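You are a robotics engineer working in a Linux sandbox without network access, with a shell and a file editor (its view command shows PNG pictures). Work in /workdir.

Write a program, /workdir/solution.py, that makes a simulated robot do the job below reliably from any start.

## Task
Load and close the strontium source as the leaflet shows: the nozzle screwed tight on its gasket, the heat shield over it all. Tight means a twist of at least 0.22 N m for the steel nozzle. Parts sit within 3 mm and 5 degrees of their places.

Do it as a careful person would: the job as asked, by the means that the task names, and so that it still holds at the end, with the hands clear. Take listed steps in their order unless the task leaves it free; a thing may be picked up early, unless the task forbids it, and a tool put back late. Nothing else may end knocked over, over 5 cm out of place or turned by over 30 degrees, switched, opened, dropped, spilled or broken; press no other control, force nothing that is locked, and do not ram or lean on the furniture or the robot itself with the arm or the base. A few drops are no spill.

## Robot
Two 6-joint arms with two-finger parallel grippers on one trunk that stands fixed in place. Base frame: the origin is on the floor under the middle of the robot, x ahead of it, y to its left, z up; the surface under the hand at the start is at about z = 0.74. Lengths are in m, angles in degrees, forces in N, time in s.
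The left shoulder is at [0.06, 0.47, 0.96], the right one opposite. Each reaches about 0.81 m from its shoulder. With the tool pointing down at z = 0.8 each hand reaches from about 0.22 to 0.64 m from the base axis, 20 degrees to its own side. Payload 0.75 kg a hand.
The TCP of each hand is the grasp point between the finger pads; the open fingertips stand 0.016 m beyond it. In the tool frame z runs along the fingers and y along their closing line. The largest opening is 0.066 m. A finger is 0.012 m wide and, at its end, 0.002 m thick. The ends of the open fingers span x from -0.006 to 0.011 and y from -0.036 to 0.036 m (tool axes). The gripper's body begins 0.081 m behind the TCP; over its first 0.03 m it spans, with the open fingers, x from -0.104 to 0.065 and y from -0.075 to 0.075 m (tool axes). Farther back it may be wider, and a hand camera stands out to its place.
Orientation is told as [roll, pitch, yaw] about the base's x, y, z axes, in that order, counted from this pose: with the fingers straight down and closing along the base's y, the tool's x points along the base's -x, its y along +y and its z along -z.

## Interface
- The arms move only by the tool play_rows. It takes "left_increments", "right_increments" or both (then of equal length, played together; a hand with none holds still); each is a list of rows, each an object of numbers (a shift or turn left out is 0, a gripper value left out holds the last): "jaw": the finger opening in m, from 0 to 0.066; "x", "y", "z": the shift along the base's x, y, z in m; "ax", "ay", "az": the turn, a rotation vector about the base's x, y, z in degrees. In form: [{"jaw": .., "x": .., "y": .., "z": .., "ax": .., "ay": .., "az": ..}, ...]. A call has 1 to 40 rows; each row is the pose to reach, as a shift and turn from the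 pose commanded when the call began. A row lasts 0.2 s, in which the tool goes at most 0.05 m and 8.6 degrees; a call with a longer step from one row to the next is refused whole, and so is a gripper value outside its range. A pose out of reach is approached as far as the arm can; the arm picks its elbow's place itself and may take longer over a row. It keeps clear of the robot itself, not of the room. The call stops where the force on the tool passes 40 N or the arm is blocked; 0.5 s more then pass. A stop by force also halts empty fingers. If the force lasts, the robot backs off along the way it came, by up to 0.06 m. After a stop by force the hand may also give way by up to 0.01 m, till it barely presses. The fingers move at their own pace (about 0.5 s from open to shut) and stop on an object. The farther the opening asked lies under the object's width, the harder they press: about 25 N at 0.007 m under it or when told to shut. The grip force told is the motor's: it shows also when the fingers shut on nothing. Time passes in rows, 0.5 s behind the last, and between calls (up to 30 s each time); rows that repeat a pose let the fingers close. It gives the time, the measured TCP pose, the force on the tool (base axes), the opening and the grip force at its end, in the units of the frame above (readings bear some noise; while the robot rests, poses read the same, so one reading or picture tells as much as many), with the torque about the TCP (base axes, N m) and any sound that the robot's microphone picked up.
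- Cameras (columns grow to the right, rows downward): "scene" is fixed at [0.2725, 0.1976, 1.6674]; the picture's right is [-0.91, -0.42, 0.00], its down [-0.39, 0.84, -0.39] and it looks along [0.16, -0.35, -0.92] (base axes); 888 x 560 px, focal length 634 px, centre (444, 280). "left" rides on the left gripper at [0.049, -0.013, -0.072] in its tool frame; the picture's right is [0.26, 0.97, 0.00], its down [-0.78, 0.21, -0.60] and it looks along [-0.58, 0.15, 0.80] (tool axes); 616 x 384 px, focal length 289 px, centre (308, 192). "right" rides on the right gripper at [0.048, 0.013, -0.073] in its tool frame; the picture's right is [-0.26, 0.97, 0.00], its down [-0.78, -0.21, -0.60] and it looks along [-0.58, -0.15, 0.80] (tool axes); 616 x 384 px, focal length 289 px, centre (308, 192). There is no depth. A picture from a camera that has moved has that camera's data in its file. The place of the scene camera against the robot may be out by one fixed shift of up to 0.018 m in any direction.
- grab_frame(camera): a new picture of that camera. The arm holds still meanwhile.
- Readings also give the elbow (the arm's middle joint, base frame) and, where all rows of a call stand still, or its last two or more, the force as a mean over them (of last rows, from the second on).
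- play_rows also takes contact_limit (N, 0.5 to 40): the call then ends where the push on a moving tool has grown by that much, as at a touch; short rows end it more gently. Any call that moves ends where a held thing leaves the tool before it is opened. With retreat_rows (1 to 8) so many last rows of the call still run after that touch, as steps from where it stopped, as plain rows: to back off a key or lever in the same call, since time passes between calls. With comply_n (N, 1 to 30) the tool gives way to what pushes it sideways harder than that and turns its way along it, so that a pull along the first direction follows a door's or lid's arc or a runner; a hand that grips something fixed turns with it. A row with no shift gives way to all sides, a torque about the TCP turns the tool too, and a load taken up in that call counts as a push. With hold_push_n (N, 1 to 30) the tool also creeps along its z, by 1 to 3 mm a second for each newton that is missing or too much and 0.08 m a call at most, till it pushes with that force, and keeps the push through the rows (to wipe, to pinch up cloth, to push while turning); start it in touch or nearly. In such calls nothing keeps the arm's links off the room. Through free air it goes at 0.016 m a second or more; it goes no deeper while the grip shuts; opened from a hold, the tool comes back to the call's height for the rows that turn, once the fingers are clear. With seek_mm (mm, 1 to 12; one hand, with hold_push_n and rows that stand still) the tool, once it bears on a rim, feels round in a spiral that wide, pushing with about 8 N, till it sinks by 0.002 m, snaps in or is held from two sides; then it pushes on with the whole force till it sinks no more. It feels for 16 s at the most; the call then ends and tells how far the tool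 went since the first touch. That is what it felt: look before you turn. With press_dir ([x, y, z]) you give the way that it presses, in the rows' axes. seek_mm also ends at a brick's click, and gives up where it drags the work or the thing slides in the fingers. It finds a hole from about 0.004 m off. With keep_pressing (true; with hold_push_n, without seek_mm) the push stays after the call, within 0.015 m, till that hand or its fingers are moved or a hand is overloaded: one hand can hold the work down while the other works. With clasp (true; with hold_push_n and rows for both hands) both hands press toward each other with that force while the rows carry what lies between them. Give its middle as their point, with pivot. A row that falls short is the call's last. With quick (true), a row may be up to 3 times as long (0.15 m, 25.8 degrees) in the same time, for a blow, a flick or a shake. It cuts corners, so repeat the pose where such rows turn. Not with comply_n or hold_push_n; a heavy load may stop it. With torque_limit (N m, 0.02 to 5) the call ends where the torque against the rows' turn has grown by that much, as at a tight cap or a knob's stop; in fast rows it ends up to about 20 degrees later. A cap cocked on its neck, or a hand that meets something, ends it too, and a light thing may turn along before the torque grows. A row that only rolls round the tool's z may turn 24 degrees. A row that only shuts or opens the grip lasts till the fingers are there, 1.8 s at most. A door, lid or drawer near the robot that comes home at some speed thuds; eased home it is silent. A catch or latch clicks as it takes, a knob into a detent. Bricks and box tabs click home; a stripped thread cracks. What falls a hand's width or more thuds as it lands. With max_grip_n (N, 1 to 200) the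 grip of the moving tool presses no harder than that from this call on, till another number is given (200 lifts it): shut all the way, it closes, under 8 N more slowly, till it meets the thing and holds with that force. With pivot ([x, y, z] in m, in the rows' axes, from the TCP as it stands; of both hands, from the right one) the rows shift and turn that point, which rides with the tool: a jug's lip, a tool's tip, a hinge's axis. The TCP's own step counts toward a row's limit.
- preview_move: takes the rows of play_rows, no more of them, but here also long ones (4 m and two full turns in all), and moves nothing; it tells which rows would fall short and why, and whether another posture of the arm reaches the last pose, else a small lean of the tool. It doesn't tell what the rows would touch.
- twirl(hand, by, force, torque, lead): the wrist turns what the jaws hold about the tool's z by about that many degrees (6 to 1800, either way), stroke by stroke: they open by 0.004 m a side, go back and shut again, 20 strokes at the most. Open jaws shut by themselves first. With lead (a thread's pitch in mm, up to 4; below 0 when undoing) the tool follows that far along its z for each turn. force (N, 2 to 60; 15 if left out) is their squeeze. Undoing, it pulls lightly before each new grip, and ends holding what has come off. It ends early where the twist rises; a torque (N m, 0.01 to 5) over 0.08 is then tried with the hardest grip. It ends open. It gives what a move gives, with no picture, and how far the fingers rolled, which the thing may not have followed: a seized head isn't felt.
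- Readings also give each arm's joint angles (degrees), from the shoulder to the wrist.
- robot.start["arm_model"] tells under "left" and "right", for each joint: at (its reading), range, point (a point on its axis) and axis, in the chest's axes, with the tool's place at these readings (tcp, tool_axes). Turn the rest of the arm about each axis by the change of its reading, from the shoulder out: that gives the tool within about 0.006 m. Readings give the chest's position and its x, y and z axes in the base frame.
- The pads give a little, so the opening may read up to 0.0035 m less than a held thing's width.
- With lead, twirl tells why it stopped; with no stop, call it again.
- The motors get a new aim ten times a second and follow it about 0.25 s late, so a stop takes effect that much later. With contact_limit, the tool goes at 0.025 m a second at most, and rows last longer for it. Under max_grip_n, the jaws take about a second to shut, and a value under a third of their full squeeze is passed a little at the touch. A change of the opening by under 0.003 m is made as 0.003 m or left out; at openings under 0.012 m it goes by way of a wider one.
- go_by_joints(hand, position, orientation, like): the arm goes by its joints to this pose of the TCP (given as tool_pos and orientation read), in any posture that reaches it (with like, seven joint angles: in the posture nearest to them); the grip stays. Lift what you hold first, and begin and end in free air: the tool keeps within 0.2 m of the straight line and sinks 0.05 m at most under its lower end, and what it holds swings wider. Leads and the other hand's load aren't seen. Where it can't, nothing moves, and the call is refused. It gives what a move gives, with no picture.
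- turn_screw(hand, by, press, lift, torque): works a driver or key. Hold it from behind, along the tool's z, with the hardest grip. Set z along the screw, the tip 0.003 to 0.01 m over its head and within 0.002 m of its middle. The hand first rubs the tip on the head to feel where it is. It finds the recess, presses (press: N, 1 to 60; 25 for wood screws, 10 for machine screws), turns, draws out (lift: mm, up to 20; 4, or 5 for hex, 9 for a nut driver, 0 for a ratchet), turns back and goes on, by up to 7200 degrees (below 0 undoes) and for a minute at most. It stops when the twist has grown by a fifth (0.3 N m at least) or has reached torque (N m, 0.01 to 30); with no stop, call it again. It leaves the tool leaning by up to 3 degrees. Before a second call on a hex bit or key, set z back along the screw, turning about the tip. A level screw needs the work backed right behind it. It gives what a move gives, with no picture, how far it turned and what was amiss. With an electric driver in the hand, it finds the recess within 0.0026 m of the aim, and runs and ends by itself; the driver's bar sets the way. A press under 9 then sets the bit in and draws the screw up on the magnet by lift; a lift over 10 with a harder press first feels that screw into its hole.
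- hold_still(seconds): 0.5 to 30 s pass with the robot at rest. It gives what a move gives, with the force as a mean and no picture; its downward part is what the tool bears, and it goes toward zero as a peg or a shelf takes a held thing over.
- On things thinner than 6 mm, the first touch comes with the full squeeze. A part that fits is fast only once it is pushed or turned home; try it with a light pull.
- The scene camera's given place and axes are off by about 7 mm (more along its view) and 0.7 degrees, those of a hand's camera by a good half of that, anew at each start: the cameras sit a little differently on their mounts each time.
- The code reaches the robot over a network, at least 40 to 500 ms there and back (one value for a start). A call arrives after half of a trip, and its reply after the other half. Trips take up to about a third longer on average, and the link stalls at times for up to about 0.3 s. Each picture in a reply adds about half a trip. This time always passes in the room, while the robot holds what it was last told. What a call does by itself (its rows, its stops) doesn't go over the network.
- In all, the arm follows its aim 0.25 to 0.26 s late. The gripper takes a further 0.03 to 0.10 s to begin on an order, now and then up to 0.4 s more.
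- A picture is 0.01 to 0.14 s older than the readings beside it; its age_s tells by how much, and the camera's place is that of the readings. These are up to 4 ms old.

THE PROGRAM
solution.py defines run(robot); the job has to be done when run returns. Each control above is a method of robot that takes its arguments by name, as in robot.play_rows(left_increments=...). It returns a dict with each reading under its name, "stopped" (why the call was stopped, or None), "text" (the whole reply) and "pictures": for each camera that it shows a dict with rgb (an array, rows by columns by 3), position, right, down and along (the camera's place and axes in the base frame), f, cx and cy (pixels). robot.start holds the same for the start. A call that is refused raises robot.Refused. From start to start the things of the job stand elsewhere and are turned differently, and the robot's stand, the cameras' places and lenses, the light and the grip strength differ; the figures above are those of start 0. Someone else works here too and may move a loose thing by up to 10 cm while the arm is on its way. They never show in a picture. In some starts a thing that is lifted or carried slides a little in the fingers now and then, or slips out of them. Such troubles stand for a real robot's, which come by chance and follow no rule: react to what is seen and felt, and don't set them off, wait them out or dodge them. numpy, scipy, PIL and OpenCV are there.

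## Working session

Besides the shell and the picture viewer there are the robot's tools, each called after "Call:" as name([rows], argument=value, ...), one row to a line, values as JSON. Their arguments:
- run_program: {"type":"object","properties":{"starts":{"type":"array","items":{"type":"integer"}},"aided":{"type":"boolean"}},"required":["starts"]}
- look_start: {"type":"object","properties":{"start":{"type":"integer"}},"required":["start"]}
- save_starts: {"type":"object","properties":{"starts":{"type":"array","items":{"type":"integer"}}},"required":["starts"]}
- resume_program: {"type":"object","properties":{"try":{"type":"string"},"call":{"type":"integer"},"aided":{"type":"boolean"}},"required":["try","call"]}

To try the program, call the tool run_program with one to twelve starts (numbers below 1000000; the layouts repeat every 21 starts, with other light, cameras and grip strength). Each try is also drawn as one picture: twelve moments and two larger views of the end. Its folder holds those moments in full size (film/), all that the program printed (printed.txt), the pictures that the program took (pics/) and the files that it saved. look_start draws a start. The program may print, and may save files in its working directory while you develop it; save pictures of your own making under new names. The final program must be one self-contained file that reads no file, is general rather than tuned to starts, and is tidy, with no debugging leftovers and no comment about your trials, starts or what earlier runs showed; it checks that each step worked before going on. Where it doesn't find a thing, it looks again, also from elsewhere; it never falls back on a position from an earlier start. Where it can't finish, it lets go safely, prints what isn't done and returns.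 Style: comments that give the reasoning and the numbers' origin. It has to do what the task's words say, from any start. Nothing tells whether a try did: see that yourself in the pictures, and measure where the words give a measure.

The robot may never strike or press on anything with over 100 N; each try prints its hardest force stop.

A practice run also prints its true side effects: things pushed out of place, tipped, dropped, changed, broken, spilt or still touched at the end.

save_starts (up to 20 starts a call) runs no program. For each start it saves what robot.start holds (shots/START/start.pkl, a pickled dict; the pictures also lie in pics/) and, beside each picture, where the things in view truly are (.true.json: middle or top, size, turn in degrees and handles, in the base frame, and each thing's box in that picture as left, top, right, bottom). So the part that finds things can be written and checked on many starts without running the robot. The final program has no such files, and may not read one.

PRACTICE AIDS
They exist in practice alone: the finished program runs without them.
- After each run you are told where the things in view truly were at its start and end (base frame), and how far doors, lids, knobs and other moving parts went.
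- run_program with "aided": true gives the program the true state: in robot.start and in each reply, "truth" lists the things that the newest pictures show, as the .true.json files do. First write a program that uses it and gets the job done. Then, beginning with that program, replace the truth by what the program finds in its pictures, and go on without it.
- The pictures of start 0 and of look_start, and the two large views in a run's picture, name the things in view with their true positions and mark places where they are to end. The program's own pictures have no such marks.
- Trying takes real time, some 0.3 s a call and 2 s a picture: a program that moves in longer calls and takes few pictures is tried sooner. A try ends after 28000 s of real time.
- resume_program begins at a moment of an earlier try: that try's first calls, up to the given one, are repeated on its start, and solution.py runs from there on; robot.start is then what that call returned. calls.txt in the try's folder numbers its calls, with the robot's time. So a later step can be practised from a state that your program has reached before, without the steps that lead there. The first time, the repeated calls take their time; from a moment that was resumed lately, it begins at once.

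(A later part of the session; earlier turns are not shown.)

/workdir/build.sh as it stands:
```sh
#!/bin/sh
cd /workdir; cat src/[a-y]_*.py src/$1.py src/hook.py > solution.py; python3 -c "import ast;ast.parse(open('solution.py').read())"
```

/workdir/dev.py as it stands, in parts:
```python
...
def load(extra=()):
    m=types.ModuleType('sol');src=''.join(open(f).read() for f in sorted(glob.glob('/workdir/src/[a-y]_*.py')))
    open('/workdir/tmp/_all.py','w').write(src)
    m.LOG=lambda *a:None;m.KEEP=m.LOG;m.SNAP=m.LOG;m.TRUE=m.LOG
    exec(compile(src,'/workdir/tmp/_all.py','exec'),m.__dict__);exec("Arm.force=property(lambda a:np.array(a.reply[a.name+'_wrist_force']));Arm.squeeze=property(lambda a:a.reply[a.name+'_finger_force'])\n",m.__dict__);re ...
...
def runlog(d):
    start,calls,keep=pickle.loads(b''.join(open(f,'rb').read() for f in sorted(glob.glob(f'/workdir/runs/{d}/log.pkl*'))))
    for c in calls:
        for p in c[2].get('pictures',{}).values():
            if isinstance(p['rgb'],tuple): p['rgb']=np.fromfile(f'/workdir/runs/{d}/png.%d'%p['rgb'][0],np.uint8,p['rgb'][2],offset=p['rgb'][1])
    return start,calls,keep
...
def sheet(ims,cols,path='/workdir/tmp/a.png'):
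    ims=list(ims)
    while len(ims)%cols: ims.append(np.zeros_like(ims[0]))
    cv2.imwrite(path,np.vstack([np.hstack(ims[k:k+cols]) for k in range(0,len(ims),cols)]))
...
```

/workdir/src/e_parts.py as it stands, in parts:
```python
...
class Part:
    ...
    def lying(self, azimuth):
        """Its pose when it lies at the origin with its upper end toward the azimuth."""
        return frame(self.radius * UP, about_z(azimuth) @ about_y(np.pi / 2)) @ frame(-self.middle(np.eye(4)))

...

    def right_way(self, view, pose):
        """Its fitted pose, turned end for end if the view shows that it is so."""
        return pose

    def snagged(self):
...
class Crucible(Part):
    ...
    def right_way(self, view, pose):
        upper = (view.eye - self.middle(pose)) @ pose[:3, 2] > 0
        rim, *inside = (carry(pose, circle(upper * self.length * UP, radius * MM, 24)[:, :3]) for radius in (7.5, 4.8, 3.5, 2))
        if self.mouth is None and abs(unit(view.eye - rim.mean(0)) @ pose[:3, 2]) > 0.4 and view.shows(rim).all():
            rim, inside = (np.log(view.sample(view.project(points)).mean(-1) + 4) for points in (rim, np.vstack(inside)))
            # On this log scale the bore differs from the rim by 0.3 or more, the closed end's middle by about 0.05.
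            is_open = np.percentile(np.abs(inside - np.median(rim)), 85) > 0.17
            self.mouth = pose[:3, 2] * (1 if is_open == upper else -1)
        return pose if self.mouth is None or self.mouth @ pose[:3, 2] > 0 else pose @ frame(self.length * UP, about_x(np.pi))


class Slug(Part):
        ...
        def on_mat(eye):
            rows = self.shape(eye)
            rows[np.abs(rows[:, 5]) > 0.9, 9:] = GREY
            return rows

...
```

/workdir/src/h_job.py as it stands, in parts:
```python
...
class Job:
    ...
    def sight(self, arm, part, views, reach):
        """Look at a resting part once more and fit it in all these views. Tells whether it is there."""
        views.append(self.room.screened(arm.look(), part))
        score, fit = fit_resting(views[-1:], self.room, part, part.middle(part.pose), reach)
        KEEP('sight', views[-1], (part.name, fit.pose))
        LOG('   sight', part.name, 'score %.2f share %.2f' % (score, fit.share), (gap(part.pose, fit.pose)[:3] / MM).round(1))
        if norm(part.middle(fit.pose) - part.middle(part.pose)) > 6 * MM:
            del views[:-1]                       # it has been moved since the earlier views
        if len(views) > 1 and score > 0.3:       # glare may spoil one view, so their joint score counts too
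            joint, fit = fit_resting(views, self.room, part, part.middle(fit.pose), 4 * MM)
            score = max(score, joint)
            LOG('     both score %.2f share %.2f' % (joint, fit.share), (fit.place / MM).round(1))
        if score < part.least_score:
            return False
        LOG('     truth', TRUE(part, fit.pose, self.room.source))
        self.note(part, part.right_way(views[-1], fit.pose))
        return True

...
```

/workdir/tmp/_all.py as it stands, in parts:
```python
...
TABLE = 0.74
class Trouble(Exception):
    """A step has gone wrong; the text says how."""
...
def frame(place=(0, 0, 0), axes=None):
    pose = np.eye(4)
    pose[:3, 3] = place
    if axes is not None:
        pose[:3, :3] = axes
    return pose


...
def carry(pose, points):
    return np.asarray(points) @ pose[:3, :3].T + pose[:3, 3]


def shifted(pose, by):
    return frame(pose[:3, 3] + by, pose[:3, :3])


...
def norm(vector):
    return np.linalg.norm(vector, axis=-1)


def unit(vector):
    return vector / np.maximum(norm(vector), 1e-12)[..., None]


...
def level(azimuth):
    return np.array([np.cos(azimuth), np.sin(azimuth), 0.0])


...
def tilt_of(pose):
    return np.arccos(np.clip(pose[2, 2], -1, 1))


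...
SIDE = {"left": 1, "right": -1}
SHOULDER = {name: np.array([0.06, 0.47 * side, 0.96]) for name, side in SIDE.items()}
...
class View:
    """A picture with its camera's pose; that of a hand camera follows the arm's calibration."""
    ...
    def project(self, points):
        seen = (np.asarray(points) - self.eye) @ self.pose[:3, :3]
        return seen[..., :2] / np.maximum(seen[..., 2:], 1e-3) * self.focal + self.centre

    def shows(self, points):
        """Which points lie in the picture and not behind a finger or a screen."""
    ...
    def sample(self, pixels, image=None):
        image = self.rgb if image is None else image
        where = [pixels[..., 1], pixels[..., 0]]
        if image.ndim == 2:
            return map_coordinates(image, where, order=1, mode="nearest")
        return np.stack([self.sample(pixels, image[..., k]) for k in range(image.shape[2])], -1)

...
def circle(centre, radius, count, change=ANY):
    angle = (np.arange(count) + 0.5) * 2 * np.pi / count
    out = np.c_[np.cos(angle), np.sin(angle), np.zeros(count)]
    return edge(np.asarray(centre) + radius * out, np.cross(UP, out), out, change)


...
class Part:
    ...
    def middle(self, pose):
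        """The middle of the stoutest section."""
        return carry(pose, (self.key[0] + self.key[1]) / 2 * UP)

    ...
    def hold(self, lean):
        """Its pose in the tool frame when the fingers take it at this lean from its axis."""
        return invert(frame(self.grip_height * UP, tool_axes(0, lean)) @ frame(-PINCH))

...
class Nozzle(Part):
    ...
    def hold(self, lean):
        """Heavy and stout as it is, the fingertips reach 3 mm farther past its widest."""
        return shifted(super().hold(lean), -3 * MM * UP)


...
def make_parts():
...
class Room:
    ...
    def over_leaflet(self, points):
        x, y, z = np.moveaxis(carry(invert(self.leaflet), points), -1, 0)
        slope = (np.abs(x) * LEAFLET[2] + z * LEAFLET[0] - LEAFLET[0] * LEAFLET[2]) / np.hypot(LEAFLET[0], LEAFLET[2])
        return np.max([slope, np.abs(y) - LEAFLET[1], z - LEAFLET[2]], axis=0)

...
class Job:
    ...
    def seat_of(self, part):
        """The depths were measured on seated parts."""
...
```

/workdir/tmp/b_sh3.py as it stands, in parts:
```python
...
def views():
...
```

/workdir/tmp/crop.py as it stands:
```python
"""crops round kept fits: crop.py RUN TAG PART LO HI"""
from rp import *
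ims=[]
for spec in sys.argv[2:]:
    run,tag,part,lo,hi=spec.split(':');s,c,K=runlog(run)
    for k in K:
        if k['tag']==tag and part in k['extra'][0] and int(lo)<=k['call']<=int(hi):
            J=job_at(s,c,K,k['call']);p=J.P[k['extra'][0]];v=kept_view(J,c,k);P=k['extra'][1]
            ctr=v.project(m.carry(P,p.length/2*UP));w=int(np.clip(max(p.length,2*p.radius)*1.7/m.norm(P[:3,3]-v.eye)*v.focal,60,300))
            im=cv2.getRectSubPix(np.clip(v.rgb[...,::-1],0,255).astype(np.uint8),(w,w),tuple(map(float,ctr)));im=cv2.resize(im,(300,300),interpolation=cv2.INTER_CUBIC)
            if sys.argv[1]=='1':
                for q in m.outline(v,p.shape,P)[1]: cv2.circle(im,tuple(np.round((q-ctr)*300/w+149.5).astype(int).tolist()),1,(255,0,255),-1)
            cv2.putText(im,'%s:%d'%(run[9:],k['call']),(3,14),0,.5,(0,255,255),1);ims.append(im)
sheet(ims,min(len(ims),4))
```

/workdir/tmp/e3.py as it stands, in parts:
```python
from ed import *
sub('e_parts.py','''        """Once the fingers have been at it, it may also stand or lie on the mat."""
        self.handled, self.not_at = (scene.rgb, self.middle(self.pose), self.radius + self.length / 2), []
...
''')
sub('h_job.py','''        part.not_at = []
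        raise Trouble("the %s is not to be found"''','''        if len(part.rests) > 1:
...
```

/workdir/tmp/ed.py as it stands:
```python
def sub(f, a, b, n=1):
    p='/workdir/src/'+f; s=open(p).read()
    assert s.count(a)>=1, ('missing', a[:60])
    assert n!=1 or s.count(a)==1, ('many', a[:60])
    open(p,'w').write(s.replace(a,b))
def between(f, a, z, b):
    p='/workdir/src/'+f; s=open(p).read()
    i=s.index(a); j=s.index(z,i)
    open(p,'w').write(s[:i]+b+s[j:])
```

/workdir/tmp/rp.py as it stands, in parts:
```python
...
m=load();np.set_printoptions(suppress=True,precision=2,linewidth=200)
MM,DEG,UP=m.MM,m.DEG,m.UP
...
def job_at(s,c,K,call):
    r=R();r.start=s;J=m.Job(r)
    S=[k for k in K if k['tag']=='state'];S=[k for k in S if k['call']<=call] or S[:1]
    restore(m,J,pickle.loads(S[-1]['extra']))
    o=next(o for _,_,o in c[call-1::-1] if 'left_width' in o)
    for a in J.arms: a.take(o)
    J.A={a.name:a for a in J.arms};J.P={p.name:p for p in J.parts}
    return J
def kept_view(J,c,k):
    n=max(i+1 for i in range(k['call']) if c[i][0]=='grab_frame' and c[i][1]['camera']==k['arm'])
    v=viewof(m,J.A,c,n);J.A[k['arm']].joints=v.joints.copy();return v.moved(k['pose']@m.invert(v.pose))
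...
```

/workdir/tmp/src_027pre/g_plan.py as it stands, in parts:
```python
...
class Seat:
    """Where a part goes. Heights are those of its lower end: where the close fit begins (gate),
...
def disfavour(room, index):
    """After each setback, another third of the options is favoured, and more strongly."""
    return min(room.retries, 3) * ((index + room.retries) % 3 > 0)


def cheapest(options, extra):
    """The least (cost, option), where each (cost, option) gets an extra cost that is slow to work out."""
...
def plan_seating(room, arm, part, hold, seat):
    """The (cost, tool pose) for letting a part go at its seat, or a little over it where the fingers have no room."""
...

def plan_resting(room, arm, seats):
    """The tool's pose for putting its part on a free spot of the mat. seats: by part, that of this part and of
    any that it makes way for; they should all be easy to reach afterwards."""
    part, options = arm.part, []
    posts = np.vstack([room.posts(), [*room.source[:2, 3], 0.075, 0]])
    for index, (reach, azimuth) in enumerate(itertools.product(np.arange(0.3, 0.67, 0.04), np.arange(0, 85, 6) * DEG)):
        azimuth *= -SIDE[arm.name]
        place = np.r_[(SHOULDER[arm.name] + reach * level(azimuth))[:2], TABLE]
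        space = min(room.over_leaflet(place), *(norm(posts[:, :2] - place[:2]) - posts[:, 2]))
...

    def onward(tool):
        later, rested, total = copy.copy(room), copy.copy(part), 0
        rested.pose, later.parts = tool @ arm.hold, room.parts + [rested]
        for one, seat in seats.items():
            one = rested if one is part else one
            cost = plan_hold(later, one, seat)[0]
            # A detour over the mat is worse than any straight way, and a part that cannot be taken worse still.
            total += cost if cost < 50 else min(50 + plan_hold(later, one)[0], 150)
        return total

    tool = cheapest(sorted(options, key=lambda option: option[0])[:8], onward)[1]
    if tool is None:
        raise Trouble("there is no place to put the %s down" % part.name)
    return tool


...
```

View /workdir/tmp/a.png

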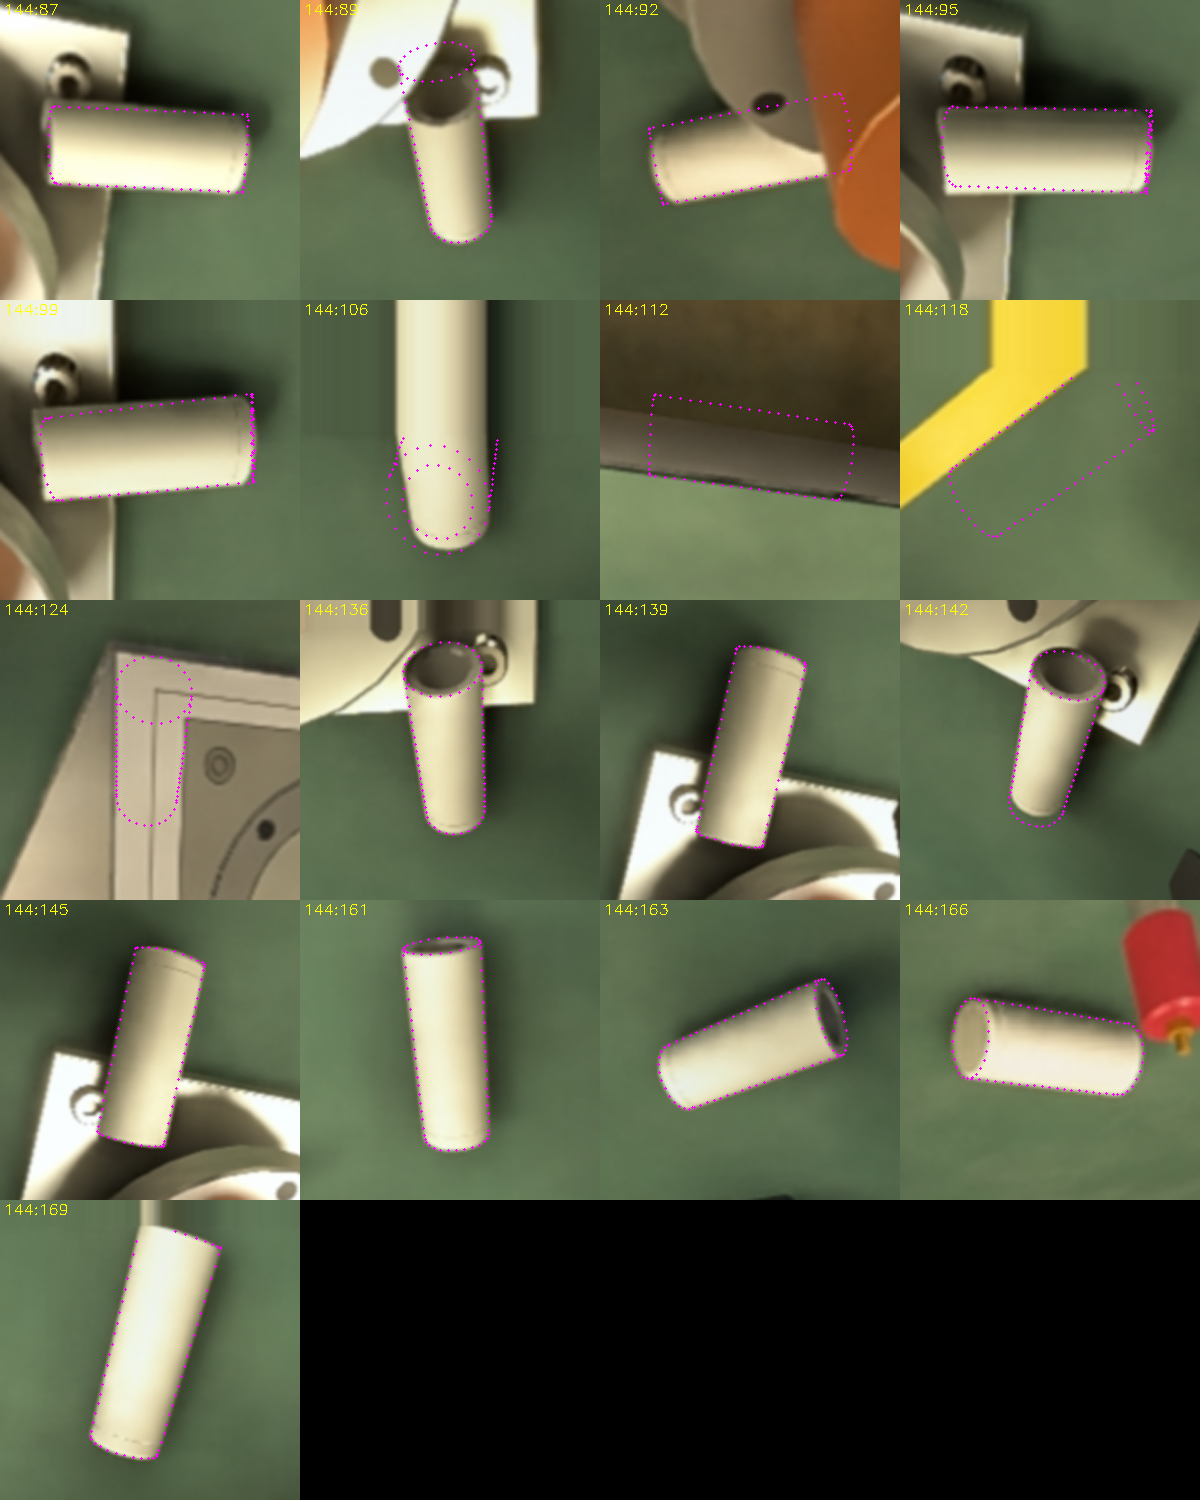

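```bash
cd /workdir/tmp; cat cru3.py; cat cru2.py; cat rp.py | head -60
```

```text
from rp import *
rows=pickle.load(open('cru.pkl','rb'));p=m.make_parts()[2];out=[]
for run,call,tag,rgb,ctr,pose,f,P in rows:
    v=m.View.__new__(m.View);v.rgb=rgb.astype(np.float32);v.centre=ctr;v.pose=pose;v.focal=f;v.size=np.array([220,220]);v.arm=None;v.screens=[]
    up=(v.eye-p.middle(P))@P[:3,2]>0;h=p.length*up;face=abs(m.unit(v.eye-m.carry(P,h*UP))@P[:3,2])
    g=np.log(v.rgb.mean(-1)+4);pts=lambda r,n=24:m.carry(P,m.circle(h*UP,r*MM,n)[:,:3])
    if not v.shows(pts(9)).all(): continue
    ring=lambda r:v.sample(v.project(pts(r)),g)
    rim=np.median(ring(7.5));inner=np.r_[ring(2),ring(3.5),ring(4.8)]
    b=m.circle(h*UP,6.1*MM,24);_,px,nr,ch=m.outline(v,lambda e:b,P);sh=m.find_edges(v,px,nr,ch,1.5)[1].mean()
    out.append((np.percentile(abs(inner-rim),85),run,call,tag,'face %.2f'%face,'rim-inner %.2f'%(rim-np.median(inner)),'share %.2f'%sh,'rim level %d'%np.exp(rim),'tilt %d'%(m.tilt_of(P)/DEG)))
for o in sorted(out)[:32]: print('%.3f'%o[0],*o[1:])
print(len(out))
from rp import *
import os
rows=[]
for run in sorted(os.path.basename(os.path.dirname(f)) for f in glob.glob('/workdir/runs/02[2-9]*/log.pkl'))+['018_start1']:
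    try: s,c,K=runlog(run)
    except Exception as e: print(run,e);continue
    for k in K:
        if k['tag'] in('sight','seated') and k['extra'][0]=='crucible':
            try: J=job_at(s,c,K,k['call']);p=J.crucible;v=kept_view(J,c,k)
            except Exception as e: print(run,'err',e);continue
            P=k['extra'][1]
            ctr=v.project(m.carry(P,p.length/2*UP));x0,y0=np.clip((ctr-110).astype(int),0,[396,164])
            rows.append((run,k['call'],k['tag'],v.rgb[y0:y0+220,x0:x0+220].astype(np.float16),v.centre-[x0,y0],v.pose,v.focal,P))
pickle.dump(rows,open('cru.pkl','wb'));print(len(rows))
"""Rebuild a Job at a call of a logged run (state from the last snapshot)."""
import sys,time; sys.path.insert(0,'/workdir')
from dev import *
m=load();np.set_printoptions(suppress=True,precision=2,linewidth=200)
MM,DEG,UP=m.MM,m.DEG,m.UP
class R: pass
def restore(m,J,st):
    P={p.name:p for p in J.parts}
    for a,x in zip(J.arms,st['arms']):
        for k in('zero','aim','jaw','mount','given_mount','hold'): setattr(a,k,x[k])
        a.white=x.get('white',255);a.home=x.get('home',m.PARKED[a.name]);a.adrift=x.get('adrift',True);'adrift' in x and vars(a.friction).update(x['fr']);a.part=P.get(x['part'])
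    for p,x in zip(J.parts,st['parts']): vars(p).update(x)
    J.room.source,J.room.leaflet,J.scene_error=st['source'],st['leaflet'],st['err']
    J.room.block=st.get('block',np.eye(4));J.room.stands={P[k]:v for k,v in st['stands'].items()};J.seated=[P[k] for k in st['seated']]
def job_at(s,c,K,call):
    r=R();r.start=s;J=m.Job(r)
    S=[k for k in K if k['tag']=='state'];S=[k for k in S if k['call']<=call] or S[:1]
    restore(m,J,pickle.loads(S[-1]['extra']))
    o=next(o for _,_,o in c[call-1::-1] if 'left_width' in o)
    for a in J.arms: a.take(o)
    J.A={a.name:a for a in J.arms};J.P={p.name:p for p in J.parts}
    return J
def kept_view(J,c,k):
    n=max(i+1 for i in range(k['call']) if c[i][0]=='grab_frame' and c[i][1]['camera']==k['arm'])
    v=viewof(m,J.A,c,n);J.A[k['arm']].joints=v.joints.copy();return v.moved(k['pose']@m.invert(v.pose))
def truths(c,call,part):
    return [t for x in c[max(call-2,0):call] for t in x[2].get('truth',[]) if t['name'].endswith(part.name.split()[-1]) and 'centre' in t][::-1]
def world_off(J):
    y=J.room.source[1,3];return np.array([.475,min([.165,.065,.015,-.085,-.035,.115,-.135,-.185,.215],key=lambda v:abs(v-y)),.8145])-J.room.source[:3,3]
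RUNS=sorted(f.split("/")[-2] for f in glob.glob("/workdir/runs/0[1-9]*/log.pkl") if "016_" not in f and "011_" not in f and "013_" not in f)
```

```bash
cd /workdir/tmp; cp cru.pkl cru_old.pkl; time python3 cru2.py; cat > cru4.py <<'E'
from rp import *
rows=pickle.load(open('cru.pkl','rb'));p=m.make_parts()[2];out=[]
for run,call,tag,rgb,ctr,pose,f,P in rows:
    v=m.View.__new__(m.View);v.rgb=rgb.astype(np.float32);v.centre=ctr;v.pose=pose;v.focal=f;v.size=np.array([220,220]);v.arm=None;v.screens=[]
    up=(v.eye-p.middle(P))@P[:3,2]>0;h=p.length*up;face=abs(m.unit(v.eye-m.carry(P,h*UP))@P[:3,2])
    g=np.log(v.rgb.mean(-1)+4);pts=lambda r,n=24:m.carry(P,m.circle(h*UP,r*MM,n)[:,:3])
    if not v.shows(pts(9)).all() or face<0.3: continue
    ring=lambda r:v.sample(v.project(pts(r)),g)
    rim=np.median(ring(7.5));inner=np.r_[ring(2),ring(3.5),ring(4.8)]
    c=v.project(m.carry(P,h*UP));im=cv2.resize(cv2.getRectSubPix(np.clip(v.rgb[...,::-1],0,255).astype(np.uint8),(48,48),tuple(map(float,c))),(120,120),interpolation=cv2.INTER_CUBIC)
    s=np.percentile(abs(inner-rim),85)
    cv2.putText(im,'%.2f f%.2f'%(s,face),(2,11),0,.4,(0,255,255),1);cv2.putText(im,'%s:%d'%(run[:3]+run[9:],call),(2,116),0,.35,(0,255,255),1)
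    out.append((s,im,run,call,tag,'face %.2f'%face,'rim-inner %.2f'%(rim-np.median(inner)),'spread %.2f'%(np.ptp(np.percentile(inner,[8,92]))),'rimspread %.2f'%np.ptp(np.percentile(ring(7.5),[25,75])),'tilt %d'%(m.tilt_of(P)/DEG)))
out.sort(key=lambda o:o[0])
for o in out[:50]: print('%.3f'%o[0],*o[2:])
print(len(out));sheet([o[1] for o in out[:50]],10)
E
python3 cru4.py
```

```text
410
0.012 029_start143 107 seated face 0.47 rim-inner 0.01 spread 0.02 rimspread 0.02 tilt 0
0.014 024_start206 139 seated face 0.45 rim-inner -0.00 spread 0.03 rimspread 0.02 tilt 0
0.021 029_start143 60 seated face 0.46 rim-inner -0.01 spread 0.03 rimspread 0.02 tilt 0
0.022 029_start146 83 seated face 0.46 rim-inner 0.00 spread 0.04 rimspread 0.07 tilt 0
0.026 029_start144 200 seated face 0.41 rim-inner -0.02 spread 0.01 rimspread 0.08 tilt 0
0.027 029_start143 84 seated face 0.47 rim-inner -0.01 spread 0.04 rimspread 0.03 tilt 0
0.030 029_start144 60 seated face 0.46 rim-inner -0.00 spread 0.06 rimspread 0.06 tilt 0
0.031 028_start131 221 seated face 0.39 rim-inner -0.03 spread 0.01 rimspread 0.01 tilt 0
0.035 029_start142 204 sight face 0.73 rim-inner -0.00 spread 0.07 rimspread 0.21 tilt 90
0.039 029_start142 67 sight face 0.80 rim-inner -0.01 spread 0.08 rimspread 0.28 tilt 90
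0.040 029_start131 84 seated face 0.47 rim-inner 0.00 spread 0.08 rimspread 0.04 tilt 0
0.041 029_start146 60 seated face 0.43 rim-inner -0.01 spread 0.06 rimspread 0.13 tilt 0
0.041 029_start142 201 sight face 0.76 rim-inner 0.01 spread 0.08 rimspread 0.25 tilt 90
0.042 029_start143 107 seated face 0.45 rim-inner -0.00 spread 0.08 rimspread 0.07 tilt 0
0.043 028_start131 179 sight face 0.53 rim-inner -0.01 spread 0.08 rimspread 0.49 tilt 89
0.048 029_start142 102 sight face 0.82 rim-inner -0.01 spread 0.08 rimspread 0.22 tilt 90
0.049 029_start145 82 seated face 0.48 rim-inner 0.01 spread 0.10 rimspread 0.15 tilt 0
0.051 029_start145 60 seated face 0.46 rim-inner -0.02 spread 0.10 rimspread 0.07 tilt 0
0.051 023_start102 134 seated face 0.42 rim-inner -0.00 spread 0.10 rimspread 0.14 tilt 0
0.055 029_start144 124 sight face 0.79 rim-inner -0.00 spread 0.18 rimspread 0.06 tilt 89
0.058 026_start131 154 seated face 0.46 rim-inner -0.03 spread 0.08 rimspread 0.16 tilt 0
0.060 029_start131 60 seated face 0.46 rim-inner -0.00 spread 0.11 rimspread 0.21 tilt 0
0.061 029_start143 60 seated face 0.46 rim-inner -0.01 spread 0.24 rimspread 0.79 tilt 0
0.063 029_start142 92 sight face 0.82 rim-inner -0.02 spread 0.09 rimspread 0.24 tilt 90
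0.065 023_start89 144 seated face 0.44 rim-inner 0.01 spread 0.28 rimspread 0.08 tilt 0
0.073 029_start144 166 sight face 0.48 rim-inner -0.03 spread 0.10 rimspread 0.16 tilt 89
0.075 029_start142 170 sight face 0.40 rim-inner -0.04 spread 0.12 rimspread 0.34 tilt 89
0.075 029_start142 172 sight face 0.78 rim-inner 0.01 spread 0.10 rimspread 0.24 tilt 90
0.077 029_start142 175 sight face 0.76 rim-inner -0.04 spread 0.09 rimspread 0.28 tilt 90
0.078 029_start142 62 seated face 0.45 rim-inner -0.02 spread 0.13 rimspread 0.19 tilt 0
0.079 029_start141 82 seated face 0.47 rim-inner -0.02 spread 0.13 rimspread 0.13 tilt 0
0.080 028_start131 153 seated face 0.46 rim-inner -0.03 spread 0.15 rimspread 0.18 tilt 0
0.087 029_start142 165 seated face 0.49 rim-inner 0.03 spread 0.13 rimspread 0.16 tilt 0
0.092 023_start89 144 seated face 0.46 rim-inner -0.02 spread 0.18 rimspread 0.22 tilt 0
0.141 029_start142 165 seated face 0.73 rim-inner -0.09 spread 0.80 rimspread 0.59 tilt 0
0.217 025_start115 160 seated face 0.42 rim-inner -0.10 spread 0.41 rimspread 0.36 tilt 0
0.235 029_start140 60 seated face 0.45 rim-inner 0.04 spread 0.32 rimspread 0.31 tilt 0
0.298 029_start141 82 seated face 0.74 rim-inner -0.04 spread 0.53 rimspread 0.94 tilt 0
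0.316 029_start144 60 seated face 0.30 rim-inner 0.12 spread 0.57 rimspread 0.23 tilt 0
0.322 018_start1 202 seated face 0.35 rim-inner 0.27 spread 0.25 rimspread 0.02 tilt 0
0.329 029_start141 60 seated face 0.46 rim-inner 0.08 spread 0.50 rimspread 0.71 tilt 0
0.339 029_start142 84 seated face 0.74 rim-inner -0.01 spread 0.81 rimspread 1.00 tilt 0
0.362 029_start146 83 seated face 0.73 rim-inner -0.07 spread 0.73 rimspread 0.89 tilt 0
0.378 029_start144 163 sight face 0.32 rim-inner 0.31 spread 0.35 rimspread 0.11 tilt 89
0.379 029_start144 106 sight face 0.91 rim-inner -0.35 spread 0.16 rimspread 0.71 tilt 0
0.383 029_start143 65 sight face 0.42 rim-inner 0.17 spread 0.60 rimspread 0.11 tilt 90
0.393 029_start144 131 seated face 0.75 rim-inner -0.16 spread 1.29 rimspread 0.83 tilt 0
0.397 029_start144 82 seated face 0.74 rim-inner 0.00 spread 1.13 rimspread 0.69 tilt 0
0.408 029_start144 131 seated face 0.32 rim-inner -0.01 spread 0.88 rimspread 0.47 tilt 0
0.443 024_start206 139 seated face 0.43 rim-inner -0.31 spread 0.41 rimspread 0.23 tilt 0
357
real	0m11.928s
user	0m7.787s
sys	0m3.473s
```

View /workdir/tmp/a.png

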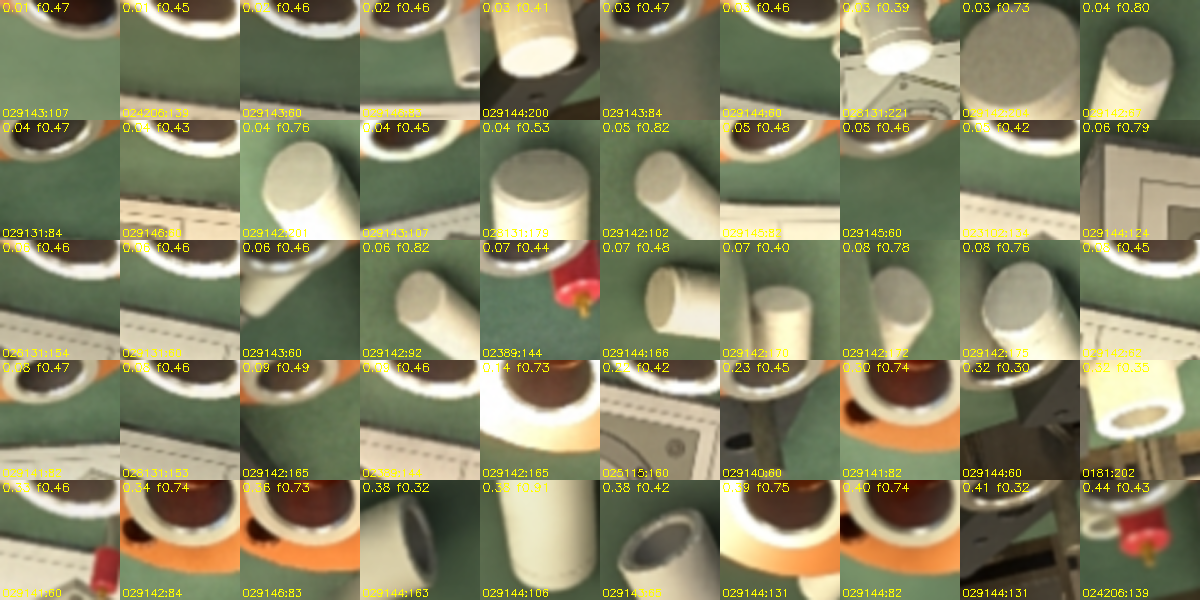

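```bash
cd /workdir/tmp; cp -r ../src src_029; python3 - <<'E'
from ed import *
sub('e_parts.py','''    def right_way(self, view, pose):
        """Its fitted pose, turned end for end if the view shows that it is so."""
        return pose
''','''    def tell_ends(self, view, pose):
        """Where the outline does not tell its ends apart, learn what this view shows of them."""

    def right_way(self, pose):
        """Its fitted pose, turned end for end if it is known to be so."""
        return pose
''')
sub('e_parts.py','''    def right_way(self, view, pose):
        upper =''','''    def tell_ends(self, view, pose):
        upper =''')
sub('e_parts.py','''            self.mouth = pose[:3, 2] * (1 if is_open == upper else -1)
        return pose if''','''            self.mouth = pose[:3, 2] * (1 if is_open == upper else -1)

    def right_way(self, pose):
        return pose if''')
sub('h_job.py','''        if norm(part.middle(fit.pose) - part.middle(part.pose)) > 6 * MM:
            del views[:-1] ''','''        if score > part.least_score:             # this takes the view's own fit, which is true to the pixel
            part.tell_ends(views[-1], fit.pose)
        if norm(part.middle(fit.pose) - part.middle(part.pose)) > 6 * MM:
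            del views[:-1] ''')
sub('h_job.py','part.right_way(views[-1], fit.pose)','part.right_way(fit.pose)')
between('g_plan.py','def plan_resting(room, arm, seats):','    def onward(tool):','''def resting_options(room, arm, heading):
    """The (cost, tool pose), cheapest first, for putting the arm's part on each free spot of the mat:
    upright, or lying with its upper end at this heading from the line to the shoulder."""
    part, options = arm.part, []
    posts = np.vstack([room.posts(), [*room.source[:2, 3], 0.075, 0]])
    for index, (reach, azimuth) in enumerate(itertools.product(np.arange(0.3, 0.67, 0.04), np.arange(0, 85, 6) * DEG)):
        azimuth *= -SIDE[arm.name]
        place = np.r_[(SHOULDER[arm.name] + reach * level(azimuth))[:2], TABLE]
        space = min(room.over_leaflet(place), *(norm(posts[:, :2] - place[:2]) - posts[:, 2]))
        for pose, extent in ((frame(place), part.radius), (shifted(part.lying(azimuth + np.pi + heading), place), part.length / 2)):
            if room.on_mat(place, extent + 0.03) and space > extent + 0.035:
                cost, tool = plan_seating(room, arm, part, arm.hold, Seat(pose, pose[2, 3], pose[2, 3] + 0.02))
                # Within 0.1 m of another thing, a tall part would be in the hand's way.
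                crowding = max(extent + 0.1 - space, 0) / 0.02 * part.length / 0.1
                options.append((cost + crowding ** 2 + disfavour(room, index), tool))
    return sorted(options, key=lambda option: option[0])


def plan_resting(room, arm, seats):
    """The tool's pose for putting its part on a free spot of the mat. seats: by part, that of this part and of
    any that it makes way for; they should all be easy to reach afterwards."""
    part = arm.part

''')
sub('g_plan.py','''    tool = cheapest(sorted(options, key=lambda option: option[0])[:8], onward)[1]
    if tool is None:
        raise Trouble("there is no place to put the %s down" % part.name)
    return tool
''','''    # A part that lies with its upper end toward the arm can be righted by a hand that leans outward,
    # but not every hold allows laying it so.
    for heading in np.array([0, 60, -60, 120, -120, 180]) * DEG:
        tool = cheapest(resting_options(room, arm, heading)[:8], onward)[1]
        if tool is not None:
            return tool
    raise Trouble("there is no place to put the %s down" % part.name)
''')
E
cat ed.py; sed -n '/^def resting_options/,/^def plan_turning/p' ../src/g_plan.py; grep -n "no place\|plan crucible\|put down" ../runs/029_start142/log.txt
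```

```text
def sub(f, a, b, n=1):
    p='/workdir/src/'+f; s=open(p).read()
    assert s.count(a)>=1, ('missing', a[:60])
    assert n!=1 or s.count(a)==1, ('many', a[:60])
    open(p,'w').write(s.replace(a,b))
def between(f, a, z, b):
    p='/workdir/src/'+f; s=open(p).read()
    i=s.index(a); j=s.index(z,i)
    open(p,'w').write(s[:i]+b+s[j:])
def resting_options(room, arm, heading):
    """The (cost, tool pose), cheapest first, for putting the arm's part on each free spot of the mat:
    upright, or lying with its upper end at this heading from the line to the shoulder."""
    part, options = arm.part, []
    posts = np.vstack([room.posts(), [*room.source[:2, 3], 0.075, 0]])
    for index, (reach, azimuth) in enumerate(itertools.product(np.arange(0.3, 0.67, 0.04), np.arange(0, 85, 6) * DEG)):
        azimuth *= -SIDE[arm.name]
        place = np.r_[(SHOULDER[arm.name] + reach * level(azimuth))[:2], TABLE]
        space = min(room.over_leaflet(place), *(norm(posts[:, :2] - place[:2]) - posts[:, 2]))
        for pose, extent in ((frame(place), part.radius), (shifted(part.lying(azimuth + np.pi + heading), place), part.length / 2)):
            if room.on_mat(place, extent + 0.03) and space > extent + 0.035:
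                cost, tool = plan_seating(room, arm, part, arm.hold, Seat(pose, pose[2, 3], pose[2, 3] + 0.02))
                # Within 0.1 m of another thing, a tall part would be in the hand's way.
                crowding = max(extent + 0.1 - space, 0) / 0.02 * part.length / 0.1
                options.append((cost + crowding ** 2 + disfavour(room, index), tool))
    return sorted(options, key=lambda option: option[0])


def plan_resting(room, arm, seats):
    """The tool's pose for putting its part on a free spot of the mat. seats: by part, that of this part and of
    any that it makes way for; they should all be easy to reach afterwards."""
    part = arm.part

    def onward(tool):
        later, rested, total = copy.copy(room), copy.copy(part), 0
        rested.pose, later.parts = tool @ arm.hold, room.parts + [rested]
        for one, seat in seats.items():
            one = rested if one is part else one
            cost = plan_hold(later, one, seat)[0]
            # A detour over the mat is worse than any straight way, and a part that cannot be taken worse still.
            total += cost if cost < 50 else min(50 + plan_hold(later, one)[0], 150)
        return total

    # A part that lies with its upper end toward the arm can be righted by a hand that leans outward,
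    # but not every hold allows laying it so.
    for heading in np.array([0, 60, -60, 120, -120, 180]) * DEG:
        tool = cheapest(resting_options(room, arm, heading)[:8], onward)[1]
        if tool is not None:
            return tool
    raise Trouble("there is no place to put the %s down" % part.name)


def plan_turning(room, pinch):
87:[40]    plan crucible left 23
94:[42]    plan crucible left 23
125:[65]    plan crucible left 30
132:[67]    plan crucible left 90
160:[87]    plan crucible left -135
184:[97]    plan crucible left 98
198:[102]    plan crucible left 90
321:[185]    put down [ 0.341  -0.1579  0.74  ] tilt 0
325:[193]    plan crucible right 128
345:[201]    plan crucible right 128
354:[209] TROUBLE there is no place to put the crucible down
355:[211] TROUBLE there is no place to put the crucible down
356:[213] TROUBLE there is no place to put the crucible down
357:[215] TROUBLE there is no place to put the crucible down
358:[217] TROUBLE there is no place to put the crucible down
```

```bash
cd /workdir; ./build.sh z_main; cd tmp; cat > t142.py <<'E'
from rp import *
s,c,K=runlog('029_start142');J=job_at(s,c,K,209);a=J.A['right'];print(a.part.name,np.arctan2(-a.hold[0,2],-a.hold[2,2])/DEG)
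for h in (0,60,-60,120,-120,180):
    t=time.time();o=m.resting_options(J.room,a,h*DEG);print(h,[round(x[0],1) for x in o[:5]],'%.1f s'%(time.time()-t))
t=time.time();tool=m.plan_resting(J.room,a,{a.part:J.seat_of(a.part)});print(tool@a.hold,time.time()-t)
s,c,K=runlog('029_start144');J=job_at(s,c,K,166);p=J.crucible
for k in K:
    if k['tag']=='sight' and k['call'] in(161,163,166):
        v=kept_view(J,c,k);p.mouth=None;p.tell_ends(v,k['extra'][1]);print(k['call'],p.mouth)
E
python3 t142.py; grep -v "route\|anchor\|visit" ../runs/029_start142/log.txt | cut -c1-200 | awk -F'[][]' '$2>=98' | head -70
```

```text
crucible 127.5
0 [np.float64(inf), np.float64(inf), np.float64(inf), np.float64(inf), np.float64(inf)] 0.1 s
60 [np.float64(inf), np.float64(inf), np.float64(inf), np.float64(inf), np.float64(inf)] 0.1 s
-60 [np.float64(inf), np.float64(inf), np.float64(inf), np.float64(inf), np.float64(inf)] 0.1 s
120 [np.float64(4.0), np.float64(5.8), np.float64(6.1), np.float64(7.5), np.float64(inf)] 0.1 s
-120 [np.float64(4.1), np.float64(5.8), np.float64(6.2), np.float64(7.5), np.float64(inf)] 0.1 s
180 [np.float64(4.1), np.float64(4.4), np.float64(4.6), np.float64(5.0), np.float64(inf)] 0.1 s
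[[ 0.07  0.5   0.87  0.54]
 [ 0.11  0.86 -0.5  -0.17]
 [-0.99  0.13 -0.    0.75]
 [ 0.    0.    0.    1.  ]] 1.8501343727111816
161 None
163 None
166 [-0.89  0.46  0.01]
[99]    sight crucible score 0.74 share 0.96 [38.6 26.2  0.5]
[99]      truth c [0.622, 0.157, 0.749] z [0.736, 0.762] tilt 90 yaw -54.0 minus fit [-7.2 11.5  1. ]
[102]    sight crucible score 0.80 share 0.86 [-37.  -24.6  -0. ]
[102]      both score 0.66 share 0.72 [609.1 133.1 749.5]
[102]      truth c [0.622, 0.157, 0.749] z [0.736, 0.762] tilt 90 yaw -54.0 minus fit [-6.6 10.5 -0.4]
[102]    mouth [ 0.8241  0.5665 -0.0029]
[102]    plan crucible left 90
[105]    sight crucible score 0.76 share 0.90 [37.9 26.3 -0.5]
[105]      both score 0.67 share 0.75 [608.8 133.5 749.9]
[105]      truth c [0.622, 0.157, 0.749] z [0.736, 0.762] tilt 90 yaw -54.0 minus fit [-6.3 10.1 -0.8]
[107]    at grasp [-0.   0.3 -0.7] [ 0.2  0.1 -0.2]
[108]    gripped 0.0156 14.9
[110] PICKED believed tilt 89
[114]    held score 0.59 share 0.73 n 146 moved [0.02 0.61 7.94] [-0.5  1.1 -0.4] force [ 2.5 -1.5  2.8]
[114]      truth c [0.47, 0.058, 0.871] z [0.848, 0.895] tilt 1 yaw -90.0 minus fit [-6.4  8.6 -0.3]
[118]    held score 0.52 share 0.64 n 156 moved [ 0.01 -0.07 -0.26] [-0.5  0.2  0.1] force [ 7.3 -4.5 -6.7]
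[118]      truth c [0.474, 0.067, 0.875] z [0.852, 0.899] tilt 0 yaw -90.0 minus fit [-5.6  8.1 -0.3]
[121]    held score 0.51 share 0.66 n 154 moved [1.   0.4  6.73] [-1.1 -2.7  0.3] force [-9.   4.2  4.5]
[121]      truth c [0.474, 0.066, 0.86] z [0.837, 0.884] tilt 0 yaw -90.0 minus fit [-6.5 13.5  0.5]
[124]    held score 0.48 share 0.59 n 155 moved [-0.05  0.43 -0.45] [-1.1  0.6  0.6] force [-2.8  2.1  3.1]
[124]      truth c [0.474, 0.07, 0.862] z [0.838, 0.886] tilt 2 yaw -90.0 minus fit [-6.2 13.5  1.2]
[124]         over 9.7 off [ 0.98 -0.34] lead -0.06 [-2.8  2.1  3.1]
[125]         over 9.3 off [0.2  0.06] lead -0.05 [-2.   1.1  3.1]
[126]         over 7.8 off [-0.25  0.1 ] lead -0.10 [-4.1  2.8  3.6]
[127]         over 6.2 off [-0.27  0.16] lead -0.18 [-6.6  3.4  3.8]
[128]         over 4.7 off [-0.52 -0.33] lead -0.18 [-4.8  1.6  3.2]
[129]         over 4.3 off [-0.28 -0.3 ] lead -0.15 [-2.9  0.2  4.3]
[130]         over 4.2 off [-0.14 -0.26] lead -0.14 [-2.1  1.1  2.7]
[131]         over 4.1 off [-0.16 -0.46] lead -0.01 [-2.2  0.8  4.4]
[132]         over 3.5 off [ 0.42 -0.24] lead -0.29 [-5.1  2.8  3.9]
[133]         over 3.5 off [ 0.42 -0.23] lead -0.30 [-3.4  1.6  3. ]
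[134]         over 5.3 off [1.2  0.15] lead -0.30 [-6.3  2.1  4. ]
[135]         over 4.4 off [-0.09  0.19] lead -0.29 [-2.7  1.7  3.1]
[136]         over 4.2 off [-0.25  0.18] lead -0.15 [-1.   1.4  2.3]
[137]         over 1.9 off [-0.2   0.38] lead -0.29 [-6.3  3.6  3.7]
[138]         over -0.3 off [-0.08 -0.07] lead -0.31 [-4.7  2.1  2.7]
[139]         over -0.5 off [-0.18 -0.2 ] lead -0.20 [-3.   2.1  2.5]
[140]         over -0.7 off [-0.1 -0.2] lead -0.11 [-6.1  1.7  3.7]
[141]         over -0.8 off [-0.13 -0.21] lead 0.06 [-5.3  1.9  3.8]
[142]         over -0.7 off [0.24 0.03] lead 0.01 [-2.6  1.8  4.3]
[143]         over -0.5 off [-0.21  0.19] lead 0.10 [-1.1  0.4  3.2]
[144]         over -0.5 off [-0.31  0.23] lead 0.21 [-1.2  0.6  6.5]
[145]         over -0.6 off [-0.16  0.22] lead 0.32 [0.4 1.1 4.3]
[146]         over -0.7 off [-0.16  0.23] lead 0.43 [-1.6  0.8  5.9]
[147]         over -0.8 off [-0.17  0.2 ] lead 0.60 [1.2 0.  8. ]
[148]         over -1.0 off [-0.06  0.17] lead 0.73 [0.2 0.3 7.4]
[149]         over -2.3 off [ 0.24 -1.35] lead 0.87 [-0.6  1.6  7.8]
[150]         over -2.5 off [ 0.01 -1.37] lead 0.86 [ 1.1 -0.1  7.3]
[151]         over -2.5 off [ 0.21 -0.75] lead 0.64 [-3.8  1.2  9. ]
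[152]         over -2.5 off [0.3  0.08] lead 0.49 [-2.6  1.7  7.6]
[153]         over -2.4 off [0.31 0.4 ] lead 0.49 [-4.7  3.6  9.3]
[154]         over -2.5 off [0.31 0.51] lead 0.60 [ 0.1 -0.1  7.2]
[155] STOP ['stopped in row 1 (left hand): the held thing left the tool; the commanded pose is now the measured one']
[155] TROUBLE the left arm did not finish a move: stopped in row 1 (left hand): the held thing left the tool; the commanded pose is now the measured one
[165]    inspect score 0.17 share 0.30 [ 0.1  0.7 -0.8] tilt 1.8
[165]      truth c [0.546, -0.042, 0.749] z [0.737, 0.761] tilt 90 yaw -56.0 minus fit [ 66.4 -99.1 -67.1]
[165]    inspect score 0.13 share 0.21 [-0.   0.3  3. ] tilt 1.1
[165]      truth c [0.546, -0.042, 0.749] z [0.737, 0.761] tilt 90 yaw -56.0 minus fit [ 66.7 -99.1 -70.9]
[168]    survey crucible [530. -61. 749.] tilt 90 score 0.49
[170]    sight crucible score 0.62 share 0.85 [-1.2 -3.6 -0.7]
[170]      truth c [0.546, -0.042, 0.749] z [0.737, 0.761] tilt 90 yaw -56.0 minus fit [-2.2  9.9  0.7]
[172]    sight crucible score 0.62 share 0.88 [-1.   1.3 -0.1]
[172]      both score 0.52 share 0.70 [527.5 -65.6 749.4]
[172]      truth c [0.546, -0.042, 0.749] z [0.737, 0.761] tilt 90 yaw -56.0 minus fit [-1.2 10.6 -0.4]
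[175]    sight crucible score 0.68 share 0.83 [-0.1  1.8 -1.1]
[175]      both score 0.54 share 0.70 [527.7 -63.8 748.1]
[175]      truth c [0.546, -0.042, 0.749] z [0.737, 0.761] tilt 90 yaw -56.0 minus fit [-1.6  9.   1. ]
[175]    mouth [ 0.8411  0.5409 -0.0056]
[175]    in the way shield
[175]    plan shield right 23
```

```bash
cd /workdir/tmp; python3 crop.py 1 029_start142:held:crucible:114:124
```

```text
(no output)
```

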